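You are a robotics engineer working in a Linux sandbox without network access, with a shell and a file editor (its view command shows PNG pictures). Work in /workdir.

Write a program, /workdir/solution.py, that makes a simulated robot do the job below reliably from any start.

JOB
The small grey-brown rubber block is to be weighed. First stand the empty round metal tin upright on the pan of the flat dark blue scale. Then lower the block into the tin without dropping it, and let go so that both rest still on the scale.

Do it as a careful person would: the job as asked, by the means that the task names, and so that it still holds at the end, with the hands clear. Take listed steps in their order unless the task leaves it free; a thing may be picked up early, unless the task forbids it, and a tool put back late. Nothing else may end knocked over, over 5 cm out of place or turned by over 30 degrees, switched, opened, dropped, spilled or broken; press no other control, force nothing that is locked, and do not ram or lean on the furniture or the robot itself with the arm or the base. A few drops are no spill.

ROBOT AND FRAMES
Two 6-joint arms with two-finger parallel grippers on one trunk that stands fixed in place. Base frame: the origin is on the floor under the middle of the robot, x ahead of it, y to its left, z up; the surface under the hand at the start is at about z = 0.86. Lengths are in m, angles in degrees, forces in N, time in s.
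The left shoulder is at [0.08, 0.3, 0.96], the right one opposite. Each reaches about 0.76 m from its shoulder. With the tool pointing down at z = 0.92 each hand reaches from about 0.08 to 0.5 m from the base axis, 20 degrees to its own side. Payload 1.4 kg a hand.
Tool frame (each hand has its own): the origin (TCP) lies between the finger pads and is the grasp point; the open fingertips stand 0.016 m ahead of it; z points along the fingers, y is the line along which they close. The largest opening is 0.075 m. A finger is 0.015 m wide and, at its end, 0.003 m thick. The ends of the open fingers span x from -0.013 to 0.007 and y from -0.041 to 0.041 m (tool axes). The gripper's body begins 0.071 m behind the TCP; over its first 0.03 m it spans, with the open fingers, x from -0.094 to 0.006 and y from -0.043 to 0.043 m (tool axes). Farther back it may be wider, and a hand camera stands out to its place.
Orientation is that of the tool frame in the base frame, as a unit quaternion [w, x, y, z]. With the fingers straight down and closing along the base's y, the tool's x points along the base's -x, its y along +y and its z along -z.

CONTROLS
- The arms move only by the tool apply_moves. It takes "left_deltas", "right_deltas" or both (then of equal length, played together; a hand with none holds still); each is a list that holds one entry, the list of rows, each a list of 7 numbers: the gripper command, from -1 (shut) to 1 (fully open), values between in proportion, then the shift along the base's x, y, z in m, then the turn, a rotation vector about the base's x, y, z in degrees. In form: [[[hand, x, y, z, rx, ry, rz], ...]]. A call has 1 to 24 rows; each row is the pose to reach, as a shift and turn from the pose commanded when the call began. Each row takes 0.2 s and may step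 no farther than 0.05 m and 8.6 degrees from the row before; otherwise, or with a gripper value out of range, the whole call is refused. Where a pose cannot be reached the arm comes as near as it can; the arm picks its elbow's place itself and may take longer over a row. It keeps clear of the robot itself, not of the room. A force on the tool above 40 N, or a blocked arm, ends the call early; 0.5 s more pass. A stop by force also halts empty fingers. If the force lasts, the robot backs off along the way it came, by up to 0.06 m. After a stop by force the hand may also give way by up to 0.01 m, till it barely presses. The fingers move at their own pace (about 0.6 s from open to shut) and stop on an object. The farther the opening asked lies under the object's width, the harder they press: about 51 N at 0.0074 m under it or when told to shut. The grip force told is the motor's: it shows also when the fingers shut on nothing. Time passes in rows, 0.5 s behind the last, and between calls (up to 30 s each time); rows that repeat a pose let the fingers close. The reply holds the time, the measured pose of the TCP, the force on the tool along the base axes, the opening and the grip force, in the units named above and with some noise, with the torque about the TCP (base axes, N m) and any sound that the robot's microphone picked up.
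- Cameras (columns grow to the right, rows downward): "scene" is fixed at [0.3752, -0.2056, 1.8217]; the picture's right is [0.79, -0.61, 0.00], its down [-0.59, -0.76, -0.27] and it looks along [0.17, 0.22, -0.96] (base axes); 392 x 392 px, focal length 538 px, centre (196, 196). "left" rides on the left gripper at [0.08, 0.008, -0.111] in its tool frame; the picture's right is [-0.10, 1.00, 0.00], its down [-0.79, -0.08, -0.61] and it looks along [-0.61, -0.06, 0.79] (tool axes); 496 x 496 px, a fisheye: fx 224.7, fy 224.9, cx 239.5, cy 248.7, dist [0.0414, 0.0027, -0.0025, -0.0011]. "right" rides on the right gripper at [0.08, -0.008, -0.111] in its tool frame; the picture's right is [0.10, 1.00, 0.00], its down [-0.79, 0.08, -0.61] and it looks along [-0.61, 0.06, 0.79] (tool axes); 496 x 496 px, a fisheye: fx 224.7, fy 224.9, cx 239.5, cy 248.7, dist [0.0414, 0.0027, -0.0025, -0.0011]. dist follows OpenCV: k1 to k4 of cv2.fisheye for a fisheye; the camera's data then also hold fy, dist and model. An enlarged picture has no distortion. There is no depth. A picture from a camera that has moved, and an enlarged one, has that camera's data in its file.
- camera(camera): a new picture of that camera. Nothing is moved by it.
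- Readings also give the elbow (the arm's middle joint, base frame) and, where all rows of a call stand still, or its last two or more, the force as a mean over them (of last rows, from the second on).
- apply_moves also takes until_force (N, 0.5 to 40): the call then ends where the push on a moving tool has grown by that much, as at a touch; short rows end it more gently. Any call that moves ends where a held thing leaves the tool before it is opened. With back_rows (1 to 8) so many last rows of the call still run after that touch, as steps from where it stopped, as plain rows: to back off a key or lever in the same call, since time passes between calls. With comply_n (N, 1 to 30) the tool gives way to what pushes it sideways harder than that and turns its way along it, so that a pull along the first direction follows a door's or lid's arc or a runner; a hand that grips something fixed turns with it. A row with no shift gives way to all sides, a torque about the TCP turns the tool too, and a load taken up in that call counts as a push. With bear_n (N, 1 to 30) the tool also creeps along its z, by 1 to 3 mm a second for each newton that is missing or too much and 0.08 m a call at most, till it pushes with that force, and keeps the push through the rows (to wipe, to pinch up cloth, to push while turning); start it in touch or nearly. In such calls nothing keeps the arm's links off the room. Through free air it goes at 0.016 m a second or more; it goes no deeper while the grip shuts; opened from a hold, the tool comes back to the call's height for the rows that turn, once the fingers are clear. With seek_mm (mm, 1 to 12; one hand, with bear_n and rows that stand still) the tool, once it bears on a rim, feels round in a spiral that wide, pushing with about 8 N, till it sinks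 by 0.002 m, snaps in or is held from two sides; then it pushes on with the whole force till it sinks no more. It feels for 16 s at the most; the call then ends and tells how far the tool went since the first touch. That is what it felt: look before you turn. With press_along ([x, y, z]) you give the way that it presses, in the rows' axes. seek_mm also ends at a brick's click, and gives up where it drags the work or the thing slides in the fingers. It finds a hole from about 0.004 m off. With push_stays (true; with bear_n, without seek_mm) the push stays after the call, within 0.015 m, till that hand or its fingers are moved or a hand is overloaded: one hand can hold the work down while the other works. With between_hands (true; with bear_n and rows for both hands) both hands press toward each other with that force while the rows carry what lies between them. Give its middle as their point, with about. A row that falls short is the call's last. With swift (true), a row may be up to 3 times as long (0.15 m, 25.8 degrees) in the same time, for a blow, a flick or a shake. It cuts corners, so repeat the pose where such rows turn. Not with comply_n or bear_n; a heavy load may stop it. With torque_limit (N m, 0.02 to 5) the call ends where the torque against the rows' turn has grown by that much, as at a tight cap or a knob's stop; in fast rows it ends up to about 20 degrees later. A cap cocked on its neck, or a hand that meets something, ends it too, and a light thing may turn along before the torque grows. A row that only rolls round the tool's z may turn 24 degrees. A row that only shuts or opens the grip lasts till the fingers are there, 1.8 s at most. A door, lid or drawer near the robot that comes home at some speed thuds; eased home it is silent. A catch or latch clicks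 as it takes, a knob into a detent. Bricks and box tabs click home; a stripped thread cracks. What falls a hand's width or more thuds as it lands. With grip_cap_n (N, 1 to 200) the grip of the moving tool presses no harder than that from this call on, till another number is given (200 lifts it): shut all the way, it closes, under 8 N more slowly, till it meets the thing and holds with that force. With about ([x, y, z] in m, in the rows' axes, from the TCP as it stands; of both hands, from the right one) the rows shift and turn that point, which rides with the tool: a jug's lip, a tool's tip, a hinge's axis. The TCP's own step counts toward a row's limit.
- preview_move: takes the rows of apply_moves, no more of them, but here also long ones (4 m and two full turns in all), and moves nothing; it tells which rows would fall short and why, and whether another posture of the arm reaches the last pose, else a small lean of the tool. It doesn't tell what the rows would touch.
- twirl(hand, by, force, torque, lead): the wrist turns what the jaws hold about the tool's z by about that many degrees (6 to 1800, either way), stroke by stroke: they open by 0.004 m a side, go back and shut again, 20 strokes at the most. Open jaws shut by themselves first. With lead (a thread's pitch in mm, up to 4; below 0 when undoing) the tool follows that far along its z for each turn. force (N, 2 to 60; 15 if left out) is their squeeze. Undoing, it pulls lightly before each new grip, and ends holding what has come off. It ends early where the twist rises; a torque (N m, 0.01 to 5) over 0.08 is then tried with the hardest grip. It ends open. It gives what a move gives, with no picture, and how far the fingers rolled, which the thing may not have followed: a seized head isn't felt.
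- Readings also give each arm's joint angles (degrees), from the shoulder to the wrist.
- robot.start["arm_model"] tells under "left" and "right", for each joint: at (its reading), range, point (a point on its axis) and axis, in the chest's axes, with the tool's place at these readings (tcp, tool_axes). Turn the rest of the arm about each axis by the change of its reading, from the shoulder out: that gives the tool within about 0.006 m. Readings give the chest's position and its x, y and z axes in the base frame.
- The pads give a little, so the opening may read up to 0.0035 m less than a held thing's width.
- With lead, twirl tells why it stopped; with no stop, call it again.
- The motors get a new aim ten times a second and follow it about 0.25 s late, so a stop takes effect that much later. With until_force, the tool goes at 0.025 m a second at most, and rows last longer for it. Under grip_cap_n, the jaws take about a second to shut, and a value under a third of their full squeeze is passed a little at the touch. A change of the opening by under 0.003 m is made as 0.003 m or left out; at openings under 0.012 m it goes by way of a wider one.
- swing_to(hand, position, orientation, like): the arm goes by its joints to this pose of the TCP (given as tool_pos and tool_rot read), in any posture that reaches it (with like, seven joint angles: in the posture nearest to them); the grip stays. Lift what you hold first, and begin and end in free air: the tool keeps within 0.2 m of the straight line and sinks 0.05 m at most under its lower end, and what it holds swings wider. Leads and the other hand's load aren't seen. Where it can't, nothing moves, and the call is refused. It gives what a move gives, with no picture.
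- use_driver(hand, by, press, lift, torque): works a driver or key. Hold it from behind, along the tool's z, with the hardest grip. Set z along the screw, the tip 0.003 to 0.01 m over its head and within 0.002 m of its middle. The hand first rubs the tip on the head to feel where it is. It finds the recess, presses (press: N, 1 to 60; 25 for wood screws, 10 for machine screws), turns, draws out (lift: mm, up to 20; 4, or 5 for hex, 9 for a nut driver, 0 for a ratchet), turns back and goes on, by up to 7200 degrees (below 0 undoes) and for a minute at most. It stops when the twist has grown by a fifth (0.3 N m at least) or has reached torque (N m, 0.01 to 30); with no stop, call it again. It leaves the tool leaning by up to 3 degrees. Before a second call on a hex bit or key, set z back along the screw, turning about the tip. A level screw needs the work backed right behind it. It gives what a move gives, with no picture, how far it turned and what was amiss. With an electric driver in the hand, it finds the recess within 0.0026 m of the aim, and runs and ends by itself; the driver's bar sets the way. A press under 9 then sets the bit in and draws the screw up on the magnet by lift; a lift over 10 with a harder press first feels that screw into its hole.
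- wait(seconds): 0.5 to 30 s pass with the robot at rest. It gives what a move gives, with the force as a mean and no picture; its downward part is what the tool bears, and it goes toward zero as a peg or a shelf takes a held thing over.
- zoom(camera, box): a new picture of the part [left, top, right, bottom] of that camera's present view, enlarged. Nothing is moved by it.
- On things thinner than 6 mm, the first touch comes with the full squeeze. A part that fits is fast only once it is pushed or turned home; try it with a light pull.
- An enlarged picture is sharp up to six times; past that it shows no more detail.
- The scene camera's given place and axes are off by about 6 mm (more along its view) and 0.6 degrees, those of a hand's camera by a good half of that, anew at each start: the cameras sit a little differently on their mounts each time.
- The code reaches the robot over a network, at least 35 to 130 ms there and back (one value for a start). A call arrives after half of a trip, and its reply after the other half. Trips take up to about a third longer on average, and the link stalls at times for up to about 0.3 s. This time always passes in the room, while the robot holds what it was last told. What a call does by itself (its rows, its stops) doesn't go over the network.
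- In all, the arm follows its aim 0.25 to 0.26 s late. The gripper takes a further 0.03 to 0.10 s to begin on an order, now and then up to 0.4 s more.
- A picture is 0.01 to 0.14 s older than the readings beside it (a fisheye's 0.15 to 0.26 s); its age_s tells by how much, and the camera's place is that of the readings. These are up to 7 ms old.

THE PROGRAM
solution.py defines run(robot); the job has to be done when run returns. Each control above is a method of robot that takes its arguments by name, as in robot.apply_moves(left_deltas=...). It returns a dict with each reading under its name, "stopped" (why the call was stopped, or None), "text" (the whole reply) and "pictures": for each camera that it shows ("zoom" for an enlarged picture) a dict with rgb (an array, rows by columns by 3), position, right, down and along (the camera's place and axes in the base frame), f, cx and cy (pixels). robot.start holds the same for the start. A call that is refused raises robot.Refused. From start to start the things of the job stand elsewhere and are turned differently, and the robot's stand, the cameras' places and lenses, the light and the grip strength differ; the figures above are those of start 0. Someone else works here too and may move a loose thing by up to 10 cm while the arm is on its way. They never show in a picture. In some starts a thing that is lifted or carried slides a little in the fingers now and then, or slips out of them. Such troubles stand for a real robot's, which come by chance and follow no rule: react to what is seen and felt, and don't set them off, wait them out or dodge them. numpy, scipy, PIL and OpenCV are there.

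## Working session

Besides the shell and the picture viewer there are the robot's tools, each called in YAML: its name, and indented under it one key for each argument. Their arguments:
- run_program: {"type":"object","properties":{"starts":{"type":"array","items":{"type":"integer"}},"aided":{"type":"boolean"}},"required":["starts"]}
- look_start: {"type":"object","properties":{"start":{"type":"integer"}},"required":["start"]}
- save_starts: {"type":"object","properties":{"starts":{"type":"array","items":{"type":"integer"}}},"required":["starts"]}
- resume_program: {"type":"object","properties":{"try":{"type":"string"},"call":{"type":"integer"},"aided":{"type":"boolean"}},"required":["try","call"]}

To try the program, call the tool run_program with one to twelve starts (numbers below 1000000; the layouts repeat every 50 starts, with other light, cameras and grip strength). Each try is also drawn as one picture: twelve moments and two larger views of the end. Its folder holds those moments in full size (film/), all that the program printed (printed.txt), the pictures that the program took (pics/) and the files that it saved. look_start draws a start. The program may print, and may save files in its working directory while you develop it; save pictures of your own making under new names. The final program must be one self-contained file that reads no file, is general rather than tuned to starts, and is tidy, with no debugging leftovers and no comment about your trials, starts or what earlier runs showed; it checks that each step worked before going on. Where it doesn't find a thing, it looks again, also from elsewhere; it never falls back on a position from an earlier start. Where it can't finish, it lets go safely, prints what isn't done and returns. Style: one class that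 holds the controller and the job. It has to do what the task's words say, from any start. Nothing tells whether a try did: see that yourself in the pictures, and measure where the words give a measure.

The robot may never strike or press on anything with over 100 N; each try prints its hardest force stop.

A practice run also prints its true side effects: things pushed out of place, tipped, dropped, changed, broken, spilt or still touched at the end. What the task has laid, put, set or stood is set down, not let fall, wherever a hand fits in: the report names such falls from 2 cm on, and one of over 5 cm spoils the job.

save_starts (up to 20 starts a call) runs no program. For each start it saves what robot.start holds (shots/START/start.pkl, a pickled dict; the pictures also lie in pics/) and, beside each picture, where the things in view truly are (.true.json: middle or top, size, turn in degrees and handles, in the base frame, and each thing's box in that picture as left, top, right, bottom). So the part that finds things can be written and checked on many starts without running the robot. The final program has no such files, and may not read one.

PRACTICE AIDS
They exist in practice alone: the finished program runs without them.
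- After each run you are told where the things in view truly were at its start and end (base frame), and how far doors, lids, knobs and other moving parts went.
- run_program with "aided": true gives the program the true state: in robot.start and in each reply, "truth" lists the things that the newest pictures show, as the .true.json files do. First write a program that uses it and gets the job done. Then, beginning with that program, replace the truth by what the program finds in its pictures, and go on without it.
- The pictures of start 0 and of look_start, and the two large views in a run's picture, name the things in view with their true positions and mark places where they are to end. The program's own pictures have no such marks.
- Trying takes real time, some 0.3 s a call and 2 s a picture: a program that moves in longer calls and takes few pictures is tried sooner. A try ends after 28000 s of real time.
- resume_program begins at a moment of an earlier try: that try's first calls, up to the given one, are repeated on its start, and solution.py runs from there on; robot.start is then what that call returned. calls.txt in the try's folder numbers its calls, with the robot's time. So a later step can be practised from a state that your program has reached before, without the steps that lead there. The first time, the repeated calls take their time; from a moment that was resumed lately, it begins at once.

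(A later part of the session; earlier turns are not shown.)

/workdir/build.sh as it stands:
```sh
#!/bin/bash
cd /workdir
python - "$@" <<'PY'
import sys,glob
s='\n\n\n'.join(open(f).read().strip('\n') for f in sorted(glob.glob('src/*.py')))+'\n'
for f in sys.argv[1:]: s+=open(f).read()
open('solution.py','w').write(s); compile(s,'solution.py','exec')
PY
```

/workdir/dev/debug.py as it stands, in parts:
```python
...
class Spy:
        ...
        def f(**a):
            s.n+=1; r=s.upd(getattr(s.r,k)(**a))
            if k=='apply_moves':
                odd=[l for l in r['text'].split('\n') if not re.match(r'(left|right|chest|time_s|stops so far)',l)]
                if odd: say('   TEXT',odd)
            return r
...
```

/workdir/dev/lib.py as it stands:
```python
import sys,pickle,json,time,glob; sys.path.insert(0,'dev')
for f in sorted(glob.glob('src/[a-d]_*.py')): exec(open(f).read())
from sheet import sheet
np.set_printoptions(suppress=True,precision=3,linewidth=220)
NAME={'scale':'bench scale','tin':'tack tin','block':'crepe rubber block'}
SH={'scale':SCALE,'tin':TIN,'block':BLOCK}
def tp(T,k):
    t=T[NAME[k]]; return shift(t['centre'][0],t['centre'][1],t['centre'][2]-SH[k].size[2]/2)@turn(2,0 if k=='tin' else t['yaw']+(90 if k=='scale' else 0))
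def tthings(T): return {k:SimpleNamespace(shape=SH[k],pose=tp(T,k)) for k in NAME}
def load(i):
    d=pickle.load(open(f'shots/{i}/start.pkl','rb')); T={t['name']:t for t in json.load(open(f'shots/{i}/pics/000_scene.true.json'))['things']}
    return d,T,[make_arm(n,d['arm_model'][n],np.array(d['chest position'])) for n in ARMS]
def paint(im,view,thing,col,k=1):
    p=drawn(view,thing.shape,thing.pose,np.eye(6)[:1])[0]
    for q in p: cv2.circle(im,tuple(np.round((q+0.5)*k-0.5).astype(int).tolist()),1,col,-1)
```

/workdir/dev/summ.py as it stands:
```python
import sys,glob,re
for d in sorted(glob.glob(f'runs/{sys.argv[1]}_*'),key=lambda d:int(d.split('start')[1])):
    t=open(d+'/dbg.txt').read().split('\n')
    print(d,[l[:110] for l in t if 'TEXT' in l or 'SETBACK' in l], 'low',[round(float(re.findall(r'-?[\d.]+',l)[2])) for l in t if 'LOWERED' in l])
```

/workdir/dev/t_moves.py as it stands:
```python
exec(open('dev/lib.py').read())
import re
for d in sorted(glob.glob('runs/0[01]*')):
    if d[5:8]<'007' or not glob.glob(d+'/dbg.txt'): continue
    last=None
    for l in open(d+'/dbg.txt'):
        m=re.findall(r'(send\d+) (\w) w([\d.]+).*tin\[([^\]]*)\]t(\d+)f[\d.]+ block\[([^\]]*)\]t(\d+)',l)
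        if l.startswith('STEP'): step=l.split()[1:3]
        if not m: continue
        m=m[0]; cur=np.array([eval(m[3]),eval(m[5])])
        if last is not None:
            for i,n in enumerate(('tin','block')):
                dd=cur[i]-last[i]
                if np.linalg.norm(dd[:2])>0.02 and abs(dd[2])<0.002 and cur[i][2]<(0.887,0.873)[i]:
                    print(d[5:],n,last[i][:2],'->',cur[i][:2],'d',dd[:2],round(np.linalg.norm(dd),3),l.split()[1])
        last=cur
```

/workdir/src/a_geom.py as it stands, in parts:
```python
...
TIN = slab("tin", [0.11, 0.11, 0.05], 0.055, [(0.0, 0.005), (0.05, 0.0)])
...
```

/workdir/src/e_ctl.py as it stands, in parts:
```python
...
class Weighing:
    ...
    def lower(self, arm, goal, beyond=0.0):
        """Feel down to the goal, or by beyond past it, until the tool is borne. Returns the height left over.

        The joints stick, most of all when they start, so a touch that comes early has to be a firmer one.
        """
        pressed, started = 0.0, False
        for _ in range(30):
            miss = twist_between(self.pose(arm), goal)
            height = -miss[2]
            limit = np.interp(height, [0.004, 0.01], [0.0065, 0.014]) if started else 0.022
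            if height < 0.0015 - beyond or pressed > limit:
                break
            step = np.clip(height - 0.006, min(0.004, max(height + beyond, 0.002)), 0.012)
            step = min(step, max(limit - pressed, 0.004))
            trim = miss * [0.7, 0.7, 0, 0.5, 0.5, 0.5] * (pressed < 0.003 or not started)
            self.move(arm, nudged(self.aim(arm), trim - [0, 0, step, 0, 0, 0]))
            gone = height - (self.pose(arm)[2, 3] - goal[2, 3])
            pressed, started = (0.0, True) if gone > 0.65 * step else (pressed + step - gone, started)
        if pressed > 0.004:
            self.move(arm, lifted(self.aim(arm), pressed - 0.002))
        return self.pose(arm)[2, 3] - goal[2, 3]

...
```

```bash
cd /workdir && python dev/t_moves.py | grep ^019; python dev/summ.py 019; for d in runs/019_*; do grep -B3 SETBACK $d/dbg.txt | grep fit | sed "s|^|$d|"; done; grep -h "fit" runs/019_*/dbg.txt | awk '{print $3, substr($4,2)}' | sort -k1,1 -k2,2n | awk '{a[$1]=a[$1]" "$2} END{for(k in a) print k": "a[k]}' | cut -c1-700
```

```text
019_start151 block [ 0.434 -0.03 ] -> [ 0.483 -0.084] d [ 0.049 -0.054] 0.073 65s]
019_start157 block [ 0.409 -0.15 ] -> [ 0.377 -0.21 ] d [-0.032 -0.06 ] 0.068 64s]
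019_start164 tin [ 0.563 -0.066] -> [ 0.609 -0.105] d [ 0.046 -0.039] 0.06 30s]
019_start164 tin [ 0.609 -0.105] -> [ 0.625 -0.119] d [ 0.016 -0.014] 0.021 32s]
019_start167 tin [ 0.51  -0.043] -> [ 0.546 -0.083] d [ 0.036 -0.04 ] 0.054 61s]
019_start172 block [ 0.545 -0.255] -> [ 0.601 -0.257] d [ 0.056 -0.002] 0.056 64s]
019_start21 block [ 0.509 -0.034] -> [ 0.42  -0.068] d [-0.089 -0.034] 0.095 107s]
019_start62 block [0.386 0.031] -> [ 0.39  -0.054] d [ 0.004 -0.085] 0.085 66s]
runs/019_start21 ['SETBACK the block is not where it was'] low [1, 5, 0, 1, -1, -2]
runs/019_start62 ['SETBACK the block is not where it was'] low [0, 3, 0, 2]
runs/019_start76 [] low [1, 1, 1, -1]
runs/019_start151 ['SETBACK the block is not where it was'] low [-1, 0, 0, 6, 0, -2]
runs/019_start153 [] low [0, 1, 1, 0]
runs/019_start157 ['SETBACK the block is not where it was'] low [2, 0, 0, 2, 0, -1]
runs/019_start159 [] low [-5, 10, -3, 2, 0, 2]
runs/019_start164 ['SETBACK the tin is not where it was'] low [-1, 1, 0, 4, -2, -3]
runs/019_start167 ['SETBACK the tin is not where it was'] low [0, 2, -3, 2, -2, -2]
runs/019_start172 ['SETBACK the block is not where it was'] low [1, 1, 1, -1]
runs/019_start178 [] low [-3, 4, 1, 0]
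runs/019_start183 [] low [0, 2, -1, 0]
runs/019_start151     fit 11 block m0.03 su0.5 [-1.8  3.4 -0.4  0.   0.   0.4]
runs/019_start151     fit 11 block m0.02 su0.4 [-1.5  2.  -0.6 -0.1  0.  -0.4]
runs/019_start157     fit 11 block m0.07 su3.5 [ -8.2 -21.5   8.    0.    0.2  -0.7]
runs/019_start157     fit 11 block m0.19 su5.8 [-30.6 -28.6   9.7  -0.1   0.1   1.6]
runs/019_start164     fit 6 tin m0.58 su6.2 [ 36.7 -32.1   2.   -0.9   0.4  -0. ]
runs/019_start167     fit 10 tin m0.25 su3.1 [16.2 -2.2 -5.7  1.   1.9  0. ]
runs/019_start172     fit 11 block m0.59 su6.8 [54.3 -1.2  1.5  0.1  0.1  2.9]
runs/019_start172     fit 11 block m0.23 su4.5 [30.1  3.4  9.6  0.4  0.3  2.8]
runs/019_start21     fit 16 block m0.00 su0.3 [-2.   0.9 -0.4  0.  -0.  -0.2]
runs/019_start21     fit 16 block m0.00 su0.1 [ 0.8  0.3  0.1  0.   0.  -0.3]
runs/019_start62     fit 11 block m0.09 su1.8 [ 9.3 -0.1  1.3  0.   0.2  6.8]
runs/019_start62     fit 11 block m0.17 su3.0 [ 16.2 -15.1   3.7  -0.    0.3  -2.6]
tin:  0.25 0.50 0.58 0.58 0.60 0.60 0.62 0.62 0.62 0.62 0.63 0.63 0.63 0.63 0.64 0.64 0.64 0.65 0.65 0.65 0.65 0.66 0.66 0.67 0.67 0.67 0.67 0.67 0.68 0.68 0.68 0.68 0.69 0.69 0.69 0.69 0.69 0.70 0.70 0.70 0.70 0.70 0.70 0.70 0.71 0.71 0.71 0.71 0.71 0.71 0.71 0.71 0.72 0.72 0.72 0.72 0.72 0.72 0.72 0.73 0.73 0.74 0.74 0.74 0.74 0.74 0.75 0.75 0.75 0.75 0.75 0.76 0.76 0.76 0.76 0.77 0.77 0.77 0.77 0.77 0.77 0.78 0.81
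block:  0.00 0.00 0.02 0.03 0.07 0.09 0.11 0.12 0.12 0.12 0.12 0.13 0.13 0.13 0.14 0.14 0.14 0.15 0.15 0.15 0.15 0.16 0.17 0.17 0.18 0.18 0.18 0.19 0.19 0.20 0.21 0.21 0.21 0.21 0.21 0.22 0.23 0.23 0.23 0.24 0.24 0.24 0.28 0.28 0.31 0.32 0.39 0.42 0.48 0.52 0.53 0.54 0.55 0.55 0.56 0.56 0.56 0.58 0.58 0.59 0.59 0.59 0.60 0.60 0.61 0.61 0.61 0.61 0.62 0.62 0.62 0.63 0.63 0.63 0.63 0.63 0.64 0.64 0.64 0.64 0.64 0.64 0.64 0.64 0.64 0.64 0.65 0.65 0.65 0.66 0.66 0.66 0.67 0.67 0.67 0.68 0.68 0.68 0.68 0.68 0.68 0.68 0.68 0.69 0.69 0.69 0.69 0.69 0.69 0.70 0.70 0.70 0.70 0.70 0.70 0.71 0.71 0.71 0.71 0.71 0.71 0.72 0.72 0.72 0.73 0.73 0.75 0.77
scale:  0.47 0.50 0.51 0.51 0.52 0.52 0.52 0.53 0.53 0.54 0.54 0.54 0.54 0.54 0.54 0.54 0.54 0.54 0.54 0.55 0.55 0.56 0.56 0.56 0.56 0.56 0.56 0.56 0.57 0.57 0.57 0.57 0.57 0.58 0.59 0.59
fingers:  0.66 0.66 0.66 0.67 0.68 0.68 0.68 0.68 0.69 0.69 0.69 0.70 0.70 0.70 0.71 0.71 0.71 0.72 0.72 0.72 0.72 0.73 0.73 0.76
```

View /workdir/runs/019_start172/film.png

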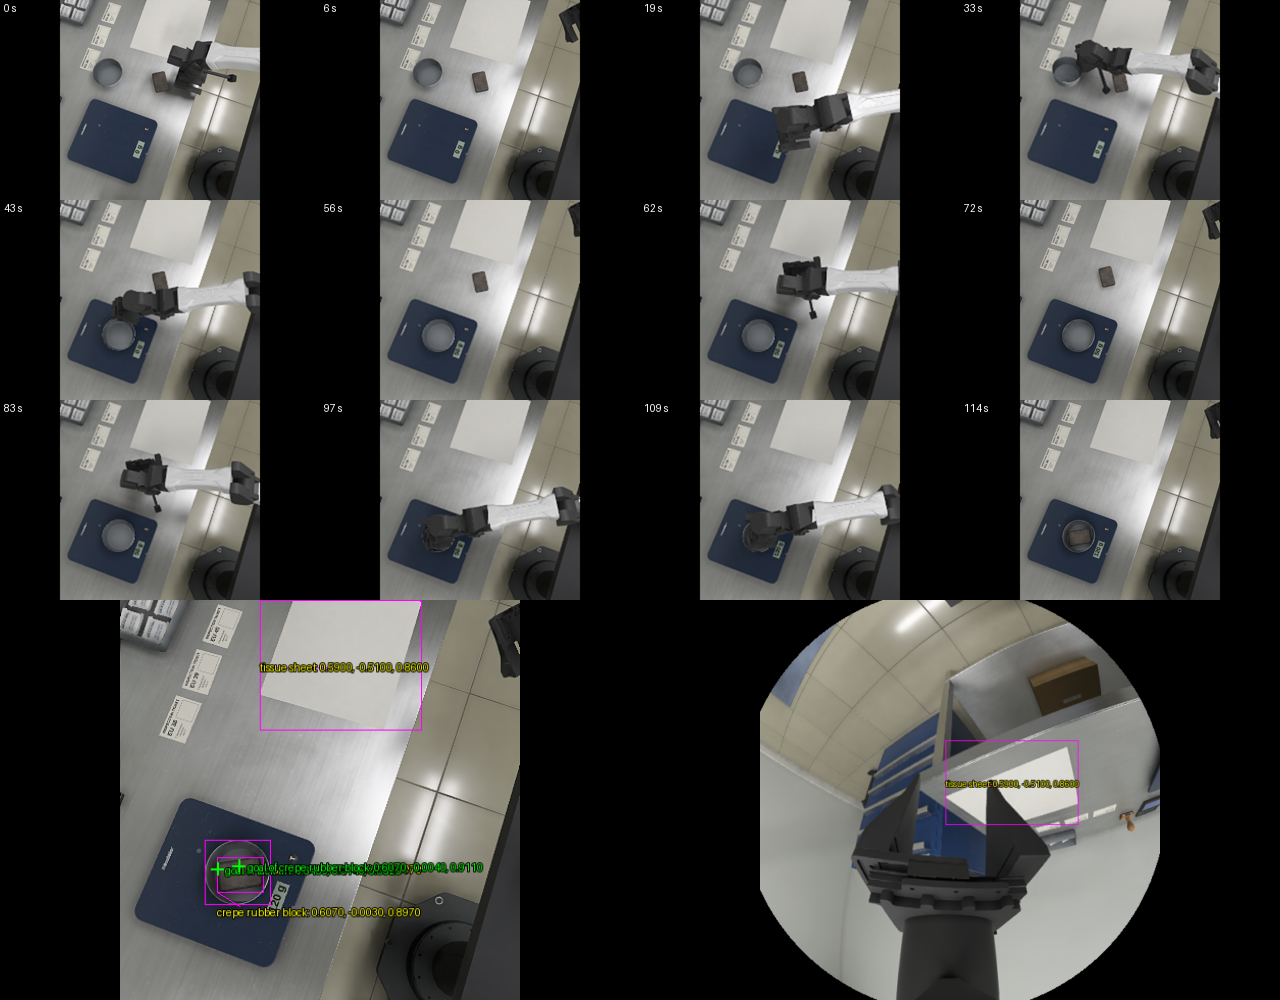

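```bash
cd /workdir && grep -n "" runs/019_start159/dbg.txt | sed -n 13,45p | cut -c1-230; echo; grep -B12 -A3 "LOWERED \[ *[-0-9.]* *[-0-9.]* *6\." runs/019_start151/dbg.txt | cut -c1-230
```

```text
13:STEP tin right c13.9 tilt50 lean6 final False goal[ 0.62 -0.11  0.86] sl23/79
14:  [11 24s] send11 r w0.0441 F[1.1, 0.4, 0.8] tcp[ 0.67  -0.248  0.963] lag[0.3 0.5 7.3] sl26 tin[0.716, -0.195, 0.885]t0f0.86 block[0.494, -0.113, 0.871]t0f0.86
15:     fit 5 tin m0.69 su1.1 [ 0.2  0.3  3.9  0.2 -0.5  0. ]
16: SEEN tin [ 0.714 -0.205  0.889] off 4 0.028
17:  [13 25s] send4 r w0.0441 F[-7.8, -0.9, -0.7] tcp[ 0.693 -0.254  0.932] lag[-2.4  1.   5. ] sl16 tin[0.716, -0.195, 0.885]t0f0.86 block[0.494, -0.113, 0.871]t0f0.86
18:     fit 6 tin m0.66 su0.2 [-0.5 -0.8 -0.2 -0.2  0.1 -0. ]
19: SEEN tin [ 0.713 -0.205  0.889] off 1 0.009
20: LOWER to [ 0.695 -0.255  0.905]
21:  [15 27s] send3 r w0.0441 F[-1.9, 0.6, 2.1] tcp[ 0.696 -0.255  0.926] lag[-0.5  1.  11.8] sl19 tin[0.716, -0.195, 0.885]t0f0.86 block[0.494, -0.113, 0.871]t0f0.86
22:  [16 28s] send3 r w0.0441 F[1.1, 0.3, 0.9] tcp[ 0.695 -0.255  0.91 ] lag[-0.7  0.7  7.9] sl22 tin[0.716, -0.195, 0.885]t0f0.86 block[0.494, -0.113, 0.871]t0f0.86
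23:  [17 29s] send3 r w0.0441 F[-0.7, 0.1, 1.6] tcp[ 0.697 -0.255  0.909] lag[ 0.6  1.2 10.8] sl23 tin[0.716, -0.195, 0.885]t0f0.86 block[0.494, -0.113, 0.871]t0f0.86
24:  [18 30s] send3 r w0.0441 F[-3.9, -0.6, -0.5] tcp[ 0.693 -0.255  0.899] lag[-1.7  1.5  4.6] sl24 tin[0.716, -0.195, 0.885]t0f0.86 block[0.494, -0.113, 0.871]t0f0.86
25: LOWERED [-1.8  0.4 -5.4  0.   0.4  0.1]
26:  [19 32s] send2 r w0.0046 F[-3.4, -0.6, -0.8] tcp[ 0.694 -0.255  0.9  ] lag[-0.8  1.6  5.4] sl24 tin[0.711, -0.197, 0.886]t1f0.86 block[0.494, -0.113, 0.871]t0f0.86
27:  [20 34s] send6 r w0.0046 F[-6.1, -0.4, -1.6] tcp[ 0.694 -0.254  0.945] lag[-1.7  0.6 -0. ] sl8 tin[0.711, -0.198, 0.93]t0f0.905 block[0.494, -0.113, 0.871]t0f0.86
28:     fit 7 tin m0.74 su3.0 [-2.9 -1.7  5.2 -0.2 -1.2 -0. ]
29: LOAD [-2.2 -2.6  5.2  0.3 -1.2 -0. ] seen [ 0.709 -0.206  0.934]
30:  [22 36s] send7 r w0.0046 F[6.6, 2.3, 0.0] tcp[ 0.63  -0.162  0.922] lag[ -1.6  -2.6 -14.3] sl59 tin[0.621, -0.107, 0.905]t3f0.876 block[0.494, -0.113, 0.871]t0f0.86
31:     fit 8 tin m0.81 su0.9 [-0.8 -1.2 -0.3 -0.2  0.1  0. ]
32: LOAD [-3.1 -3.7  4.8  0.  -1.  -0. ] seen [ 0.618 -0.114  0.91 ]
33:  [24 38s] send3 r w0.0046 F[2.8, -0.5, -1.3] tcp[ 0.632 -0.159  0.924] lag[ -2.3  -3.1 -13.6] sl60 tin[0.622, -0.104, 0.907]t2f0.88 block[0.494, -0.113, 0.871]t0f0.86
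34: LOWER to [ 0.632 -0.158  0.896]
35:  [25 39s] send3 r w0.0046 F[6.0, 1.1, -0.8] tcp[ 0.632 -0.159  0.916] lag[-2.1 -3.4 -9.8] sl66 tin[0.623, -0.104, 0.899]t1f0.873 block[0.494, -0.113, 0.871]t0f0.86
36:  [26 40s] send3 r w0.0046 F[5.2, 0.7, 0.3] tcp[ 0.633 -0.157  0.911] lag[-1.5 -2.2 -2.6] sl71 tin[0.624, -0.103, 0.895]t0f0.869 block[0.494, -0.113, 0.871]t0f0.86
37:  [27 41s] send3 r w0.0046 F[1.1, -0.1, 0.7] tcp[ 0.633 -0.157  0.908] lag[-1.3 -2.2  1.1] sl73 tin[0.624, -0.103, 0.892]t1f0.866 block[0.494, -0.113, 0.871]t0f0.86
38:  [28 42s] send3 r w0.0046 F[2.1, 0.4, 0.8] tcp[ 0.633 -0.157  0.906] lag[-1.7 -2.1  2.6] sl74 tin[0.624, -0.103, 0.89]t1f0.864 block[0.494, -0.113, 0.871]t0f0.86
39:  [29 44s] send3 r w0.0046 F[0.7, 0.2, 2.8] tcp[ 0.633 -0.157  0.903] lag[-1.5 -1.8  4.3] sl76 tin[0.624, -0.102, 0.888]t1f0.861 block[0.494, -0.113, 0.871]t0f0.86
40:  [30 45s] send3 r w0.0046 F[-2.7, -1.0, -1.3] tcp[ 0.632 -0.158  0.906] lag[-2.5 -2.3 -5.3] sl72 tin[0.623, -0.103, 0.89]t0f0.864 block[0.494, -0.113, 0.871]t0f0.86
41: LOWERED [ 0.   0.9  9.6 -0.  -0.8  0.1]
42:  [31 46s] send2 r w0.0287 F[-1.3, -0.4, -0.7] tcp[ 0.633 -0.157  0.906] lag[-2.2 -2.  -5. ] sl72 tin[0.624, -0.103, 0.885]t0f0.86 block[0.494, -0.113, 0.871]t0f0.86
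43:  [32 48s] send8 r w0.0287 F[-1.2, 0.6, -3.0] tcp[ 0.629 -0.159  0.974] lag[ -0.4  -1.7 -12.5] sl47 tin[0.624, -0.103, 0.885]t0f0.86 block[0.494, -0.113, 0.871]t0f0.86
44:  [33 52s] send16 r w0.0287 F[1.7, -1.1, 0.0] tcp[ 0.28  -0.48   1.032] lag[ 5.1 -0.4  1.7] sl37 tin[0.624, -0.103, 0.885]t0f0.86 block[0.494, -0.113, 0.871]t0f0.86
45:SURVEY {'scale': ([0.676, 0.094, 0.871], 0, 0, 0.61, 0.022), 'tin': ([0.621, -0.111, 0.885], 0, 0, 0.68, 0.05), 'block': ([0.49, -0.118, 0.871], -14, 0, 0.67, 0.022)} {'tin': 19, 'block': 13}
```

```bash
cd /workdir && cat > dev/t_release.py <<'E'
import glob,re,sys,numpy as np
S={}
for d in sorted(glob.glob('runs/0[012]*')):
    if d[5:8] not in sys.argv[1:]: continue
    L=open(d+'/dbg.txt').read().split('\n'); step=None
    for i,l in enumerate(L):
        if l.startswith('STEP'): step=(l.split()[1],'final True' in l)
        if 'LOWERED' in l:
            a=re.findall(r' w([\d.]+).*'+step[0]+r'\[([^\]]*)\]t(\d+)f([\d.]+)',L[i-1]); b=re.findall(r' w([\d.]+).*'+step[0]+r'\[([^\]]*)\]t(\d+)f([\d.]+)',L[i+1])
            if a and b and float(b[0][0])>float(a[0][0])+0.004:
                S.setdefault(step,[]).append((round(1e3*(eval(a[0][1])[2]-eval(b[0][1])[2])),round(1e3*(float(a[0][3])-float(b[0][3]))),int(a[0][2]),d[5:]))
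for k,v in S.items(): print(k,len(v),'middle falls',np.bincount(np.clip([x[0] for x in v],0,99)),sorted(v)[-4:])
E
python dev/t_release.py 011 012 013 018 019
```

```text
('tin', True) 52 middle falls [ 8 23  6  6  4  1  2  2] [(6, -3, 7, '019_start157'), (6, 0, 4, '019_start62'), (7, -3, 8, '011_start78'), (7, 1, 7, '011_start59')]
('block', True) 42 middle falls [16 13  4  4  0  2  1  1  0  0  0  0  0  0  0  0  0  0  0  0  0  0  0  0
  0  0  0  0  0  1] [(5, 5, 1, '019_start62'), (6, 5, 179, '013_start65'), (7, 7, 0, '011_start72'), (29, 1, 58, '013_start70')]
('block', False) 19 middle falls [ 7 10  2] [(1, 0, 2, '013_start73'), (1, 1, 0, '013_start73'), (2, 0, 3, '013_start71'), (2, 0, 3, '019_start21')]
('tin', False) 8 middle falls [1 2 2 1 0 2] [(2, 0, 3, '011_start59'), (3, -1, 3, '012_start61'), (5, -1, 6, '019_start167'), (5, 4, 0, '019_start159')]
```

```bash
cd /workdir && for r in 019_start62 011_start72 013_start65; do echo $r; tac runs/$r/dbg.txt | awk '/LOWERED/&&!s{s=1; print prev} s{print} /LOWER to/&&s{exit} {prev=$0}' | tac | sed 's/tin\[[^]]*\]t[0-9]*f[0-9.]*//' | cut -c1-200; done
```

```text
019_start62
 LOWER to [0.541 0.28  0.909]
  [58 102s] send3 l w0.0462 F[8.0, -0.9, 2.5] tcp[0.541 0.282 0.962] lag[-1.1 -1.4 -8.5] sl38  block[0.547, 0.266, 0.952]t0f0.941
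  [59 103s] send3 l w0.0462 F[9.5, -0.8, 1.8] tcp[0.54  0.281 0.95 ] lag[-2.8 -1.  -8.5] sl45  block[0.546, 0.267, 0.94]t0f0.929
  [60 104s] send3 l w0.0462 F[4.8, 0.8, 0.3] tcp[0.541 0.281 0.941] lag[-2.4 -0.5 -5.1] sl51  block[0.547, 0.267, 0.932]t0f0.92
  [61 105s] send3 l w0.0462 F[4.5, -0.2, 0.0] tcp[0.541 0.28  0.93 ] lag[-2.6 -0.1 -4.3] sl56  block[0.547, 0.267, 0.921]t0f0.909
  [62 106s] send3 l w0.0462 F[4.0, -0.5, -0.2] tcp[0.542 0.28  0.919] lag[-2.2  0.  -3.1] sl61  block[0.548, 0.267, 0.91]t1f0.898
  [63 108s] send3 l w0.0462 F[-1.1, 0.5, -0.8] tcp[0.542 0.28  0.916] lag[-2.1  0.5 -2.1] sl62  block[0.548, 0.267, 0.907]t1f0.896
  [64 109s] send3 l w0.0462 F[3.7, 0.7, 0.3] tcp[0.541 0.28  0.913] lag[-2.2  0.3 -0.7] sl63  block[0.547, 0.267, 0.905]t1f0.893
  [65 110s] send3 l w0.0462 F[-0.3, 0.4, 0.4] tcp[0.541 0.28  0.913] lag[-2.3  0.4  3. ] sl64  block[0.547, 0.267, 0.905]t1f0.893
  [66 111s] send3 l w0.0462 F[0.0, 1.1, 1.0] tcp[0.542 0.28  0.91 ] lag[-2.3  0.3  4.4] sl65  block[0.548, 0.267, 0.902]t1f0.89
  [67 112s] send3 l w0.0462 F[-5.8, 1.6, -2.8] tcp[0.541 0.28  0.911] lag[-3.7  0.2  0.2] sl63  block[0.547, 0.267, 0.902]t1f0.891
 LOWERED [ 0.1  0.5  1.7  0.1 -0.2  0.1]
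  [68 114s] send2 l w0.0582 F[-0.9, -0.3, 0.6] tcp[0.541 0.281 0.911] lag[-3.7  0.7  0.3] sl63  block[0.548, 0.266, 0.897]t0f0.886
011_start72
 LOWER to [ 0.622 -0.014  0.908]
  [60 89s] send3 r w0.0462 F[-6.4, -3.5, -1.9] tcp[ 0.62  -0.013  0.966] lag[-3.1 -0.8 -0.2] sl1  block[0.611, -0.016, 0.957]t3f0.944
  [61 90s] send3 r w0.0462 F[-12.9, -5.4, -3.2] tcp[ 0.621 -0.013  0.954] lag[-3.4 -0.7  0.2] sl1  block[0.611, -0.015, 0.945]t2f0.932
  [62 92s] send3 r w0.0462 F[-0.5, 0.1, 0.1] tcp[ 0.621 -0.013  0.946] lag[-3.7  0.3  4.2] sl2  block[0.612, -0.015, 0.937]t2f0.925
  [63 93s] send3 r w0.0462 F[6.3, 2.9, 1.1] tcp[ 0.622 -0.013  0.93 ] lag[-3.3  0.6  0.5] sl3  block[0.612, -0.015, 0.921]t0f0.909
  [64 94s] send3 r w0.0462 F[2.9, 1.9, 0.7] tcp[ 0.621 -0.014  0.915] lag[-4.   0.  -2.9] sl7  block[0.611, -0.016, 0.906]t0f0.895
  [65 95s] send3 r w0.0462 F[-0.6, -0.1, -0.7] tcp[ 0.622 -0.014  0.914] lag[-3.7 -0.1 -0.3] sl8  block[0.612, -0.016, 0.904]t0f0.893
  [66 96s] send3 r w0.0462 F[-6.0, -3.1, -0.9] tcp[ 0.622 -0.013  0.912] lag[-3.1  0.3  2.1] sl9  block[0.613, -0.016, 0.903]t0f0.892
  [67 98s] send3 r w0.0462 F[0.0, 0.2, 1.3] tcp[ 0.623 -0.013  0.912] lag[-2.1  0.5  6. ] sl10  block[0.614, -0.015, 0.903]t0f0.892
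  [68 99s] send3 r w0.0462 F[-8.2, -3.5, -1.9] tcp[ 0.623 -0.014  0.914] lag[-2.6  0.1  0.8] sl8  block[0.613, -0.016, 0.904]t0f0.893
 LOWERED [ 1.1  0.1  5.7  0.2 -0.1 -0.1]
  [69 101s] send2 r w0.0583 F[-5.7, -2.6, -0.7] tcp[ 0.622 -0.013  0.915] lag[-3.4  0.5  1.9] sl8  block[0.613, -0.016, 0.897]t0f0.886
013_start65
 LOWER to [0.554 0.161 0.909]
  [110 173s] send3 l w0.0462 F[6.9, -2.8, 1.1] tcp[0.556 0.161 0.957] lag[-3.  -0.4 -9.9] sl24  block[0.561, 0.152, 0.948]t180f0.937
  [111 174s] send3 l w0.0462 F[6.4, -3.0, -0.2] tcp[0.554 0.161 0.945] lag[ -3.9  -0.7 -10.5] sl32  block[0.559, 0.153, 0.936]t180f0.924
  [112 176s] send3 l w0.0462 F[6.6, -1.5, 0.0] tcp[0.556 0.16  0.934] lag[-2.6 -1.9 -9.2] sl39  block[0.561, 0.152, 0.925]t180f0.914
  [113 177s] send3 l w0.0462 F[-0.1, -0.3, -1.5] tcp[0.555 0.161 0.921] lag[ -2.   -1.9 -10.2] sl45  block[0.561, 0.153, 0.912]t179f0.901
  [114 178s] send3 l w0.0462 F[7.2, -2.4, 0.4] tcp[0.554 0.161 0.916] lag[-2.8 -1.4 -9.1] sl48  block[0.559, 0.153, 0.907]t179f0.895
  [115 179s] send3 l w0.0462 F[-1.0, 0.3, -1.5] tcp[0.553 0.162 0.913] lag[-4.1 -0.9 -7.6] sl49  block[0.559, 0.154, 0.904]t180f0.893
  [116 180s] send3 l w0.0462 F[4.8, -0.8, -0.8] tcp[0.555 0.161 0.914] lag[-3.1 -1.1 -2.6] sl49  block[0.561, 0.154, 0.905]t179f0.894
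  [117 182s] send3 l w0.0462 F[2.6, -0.9, 0.9] tcp[0.556 0.161 0.912] lag[-2.  -0.9 -0.6] sl51  block[0.562, 0.154, 0.904]t179f0.892
  [118 183s] send3 l w0.0462 F[-3.4, -0.3, -2.0] tcp[0.555 0.162 0.912] lag[-3.8 -0.5 -7.6] sl48  block[0.56, 0.154, 0.903]t179f0.891
 LOWERED [ 0.2  0.8  3.1  0.  -0.5  0.1]
  [119 184s] send2 l w0.0581 F[-2.7, 0.4, -1.8] tcp[0.556 0.162 0.915] lag[-2.  -0.4 -4.4] sl48  block[0.561, 0.153, 0.897]t180f0.886
```

```bash
cd /workdir && python - <<'E'
s=open('src/e_ctl.py').read()
a='''        The joints stick, most of all when they start, so a touch that comes early has to be a firmer one.
        """
        pressed, started = 0.0, False
'''
b='''        A touch shows as a command that the tool doesn't follow. The joints stick, most of all when they start, so
        a touch that comes early has to be a firmer one. The block is always set down firmly.
        """
        touch = 0.012 if arm.load and arm.load.shape is not TIN else 0.0065
        pressed, started = 0.0, False
'''
assert a in s; s=s.replace(a,b)
a='[0.004, 0.01], [0.0065, 0.014])'; assert a in s; s=s.replace(a,'[0.004, 0.01], [touch, 0.015])')
open('src/e_ctl.py','w').write(s)
E
./build.sh dev/debug.py
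```

```text
(no output)
```

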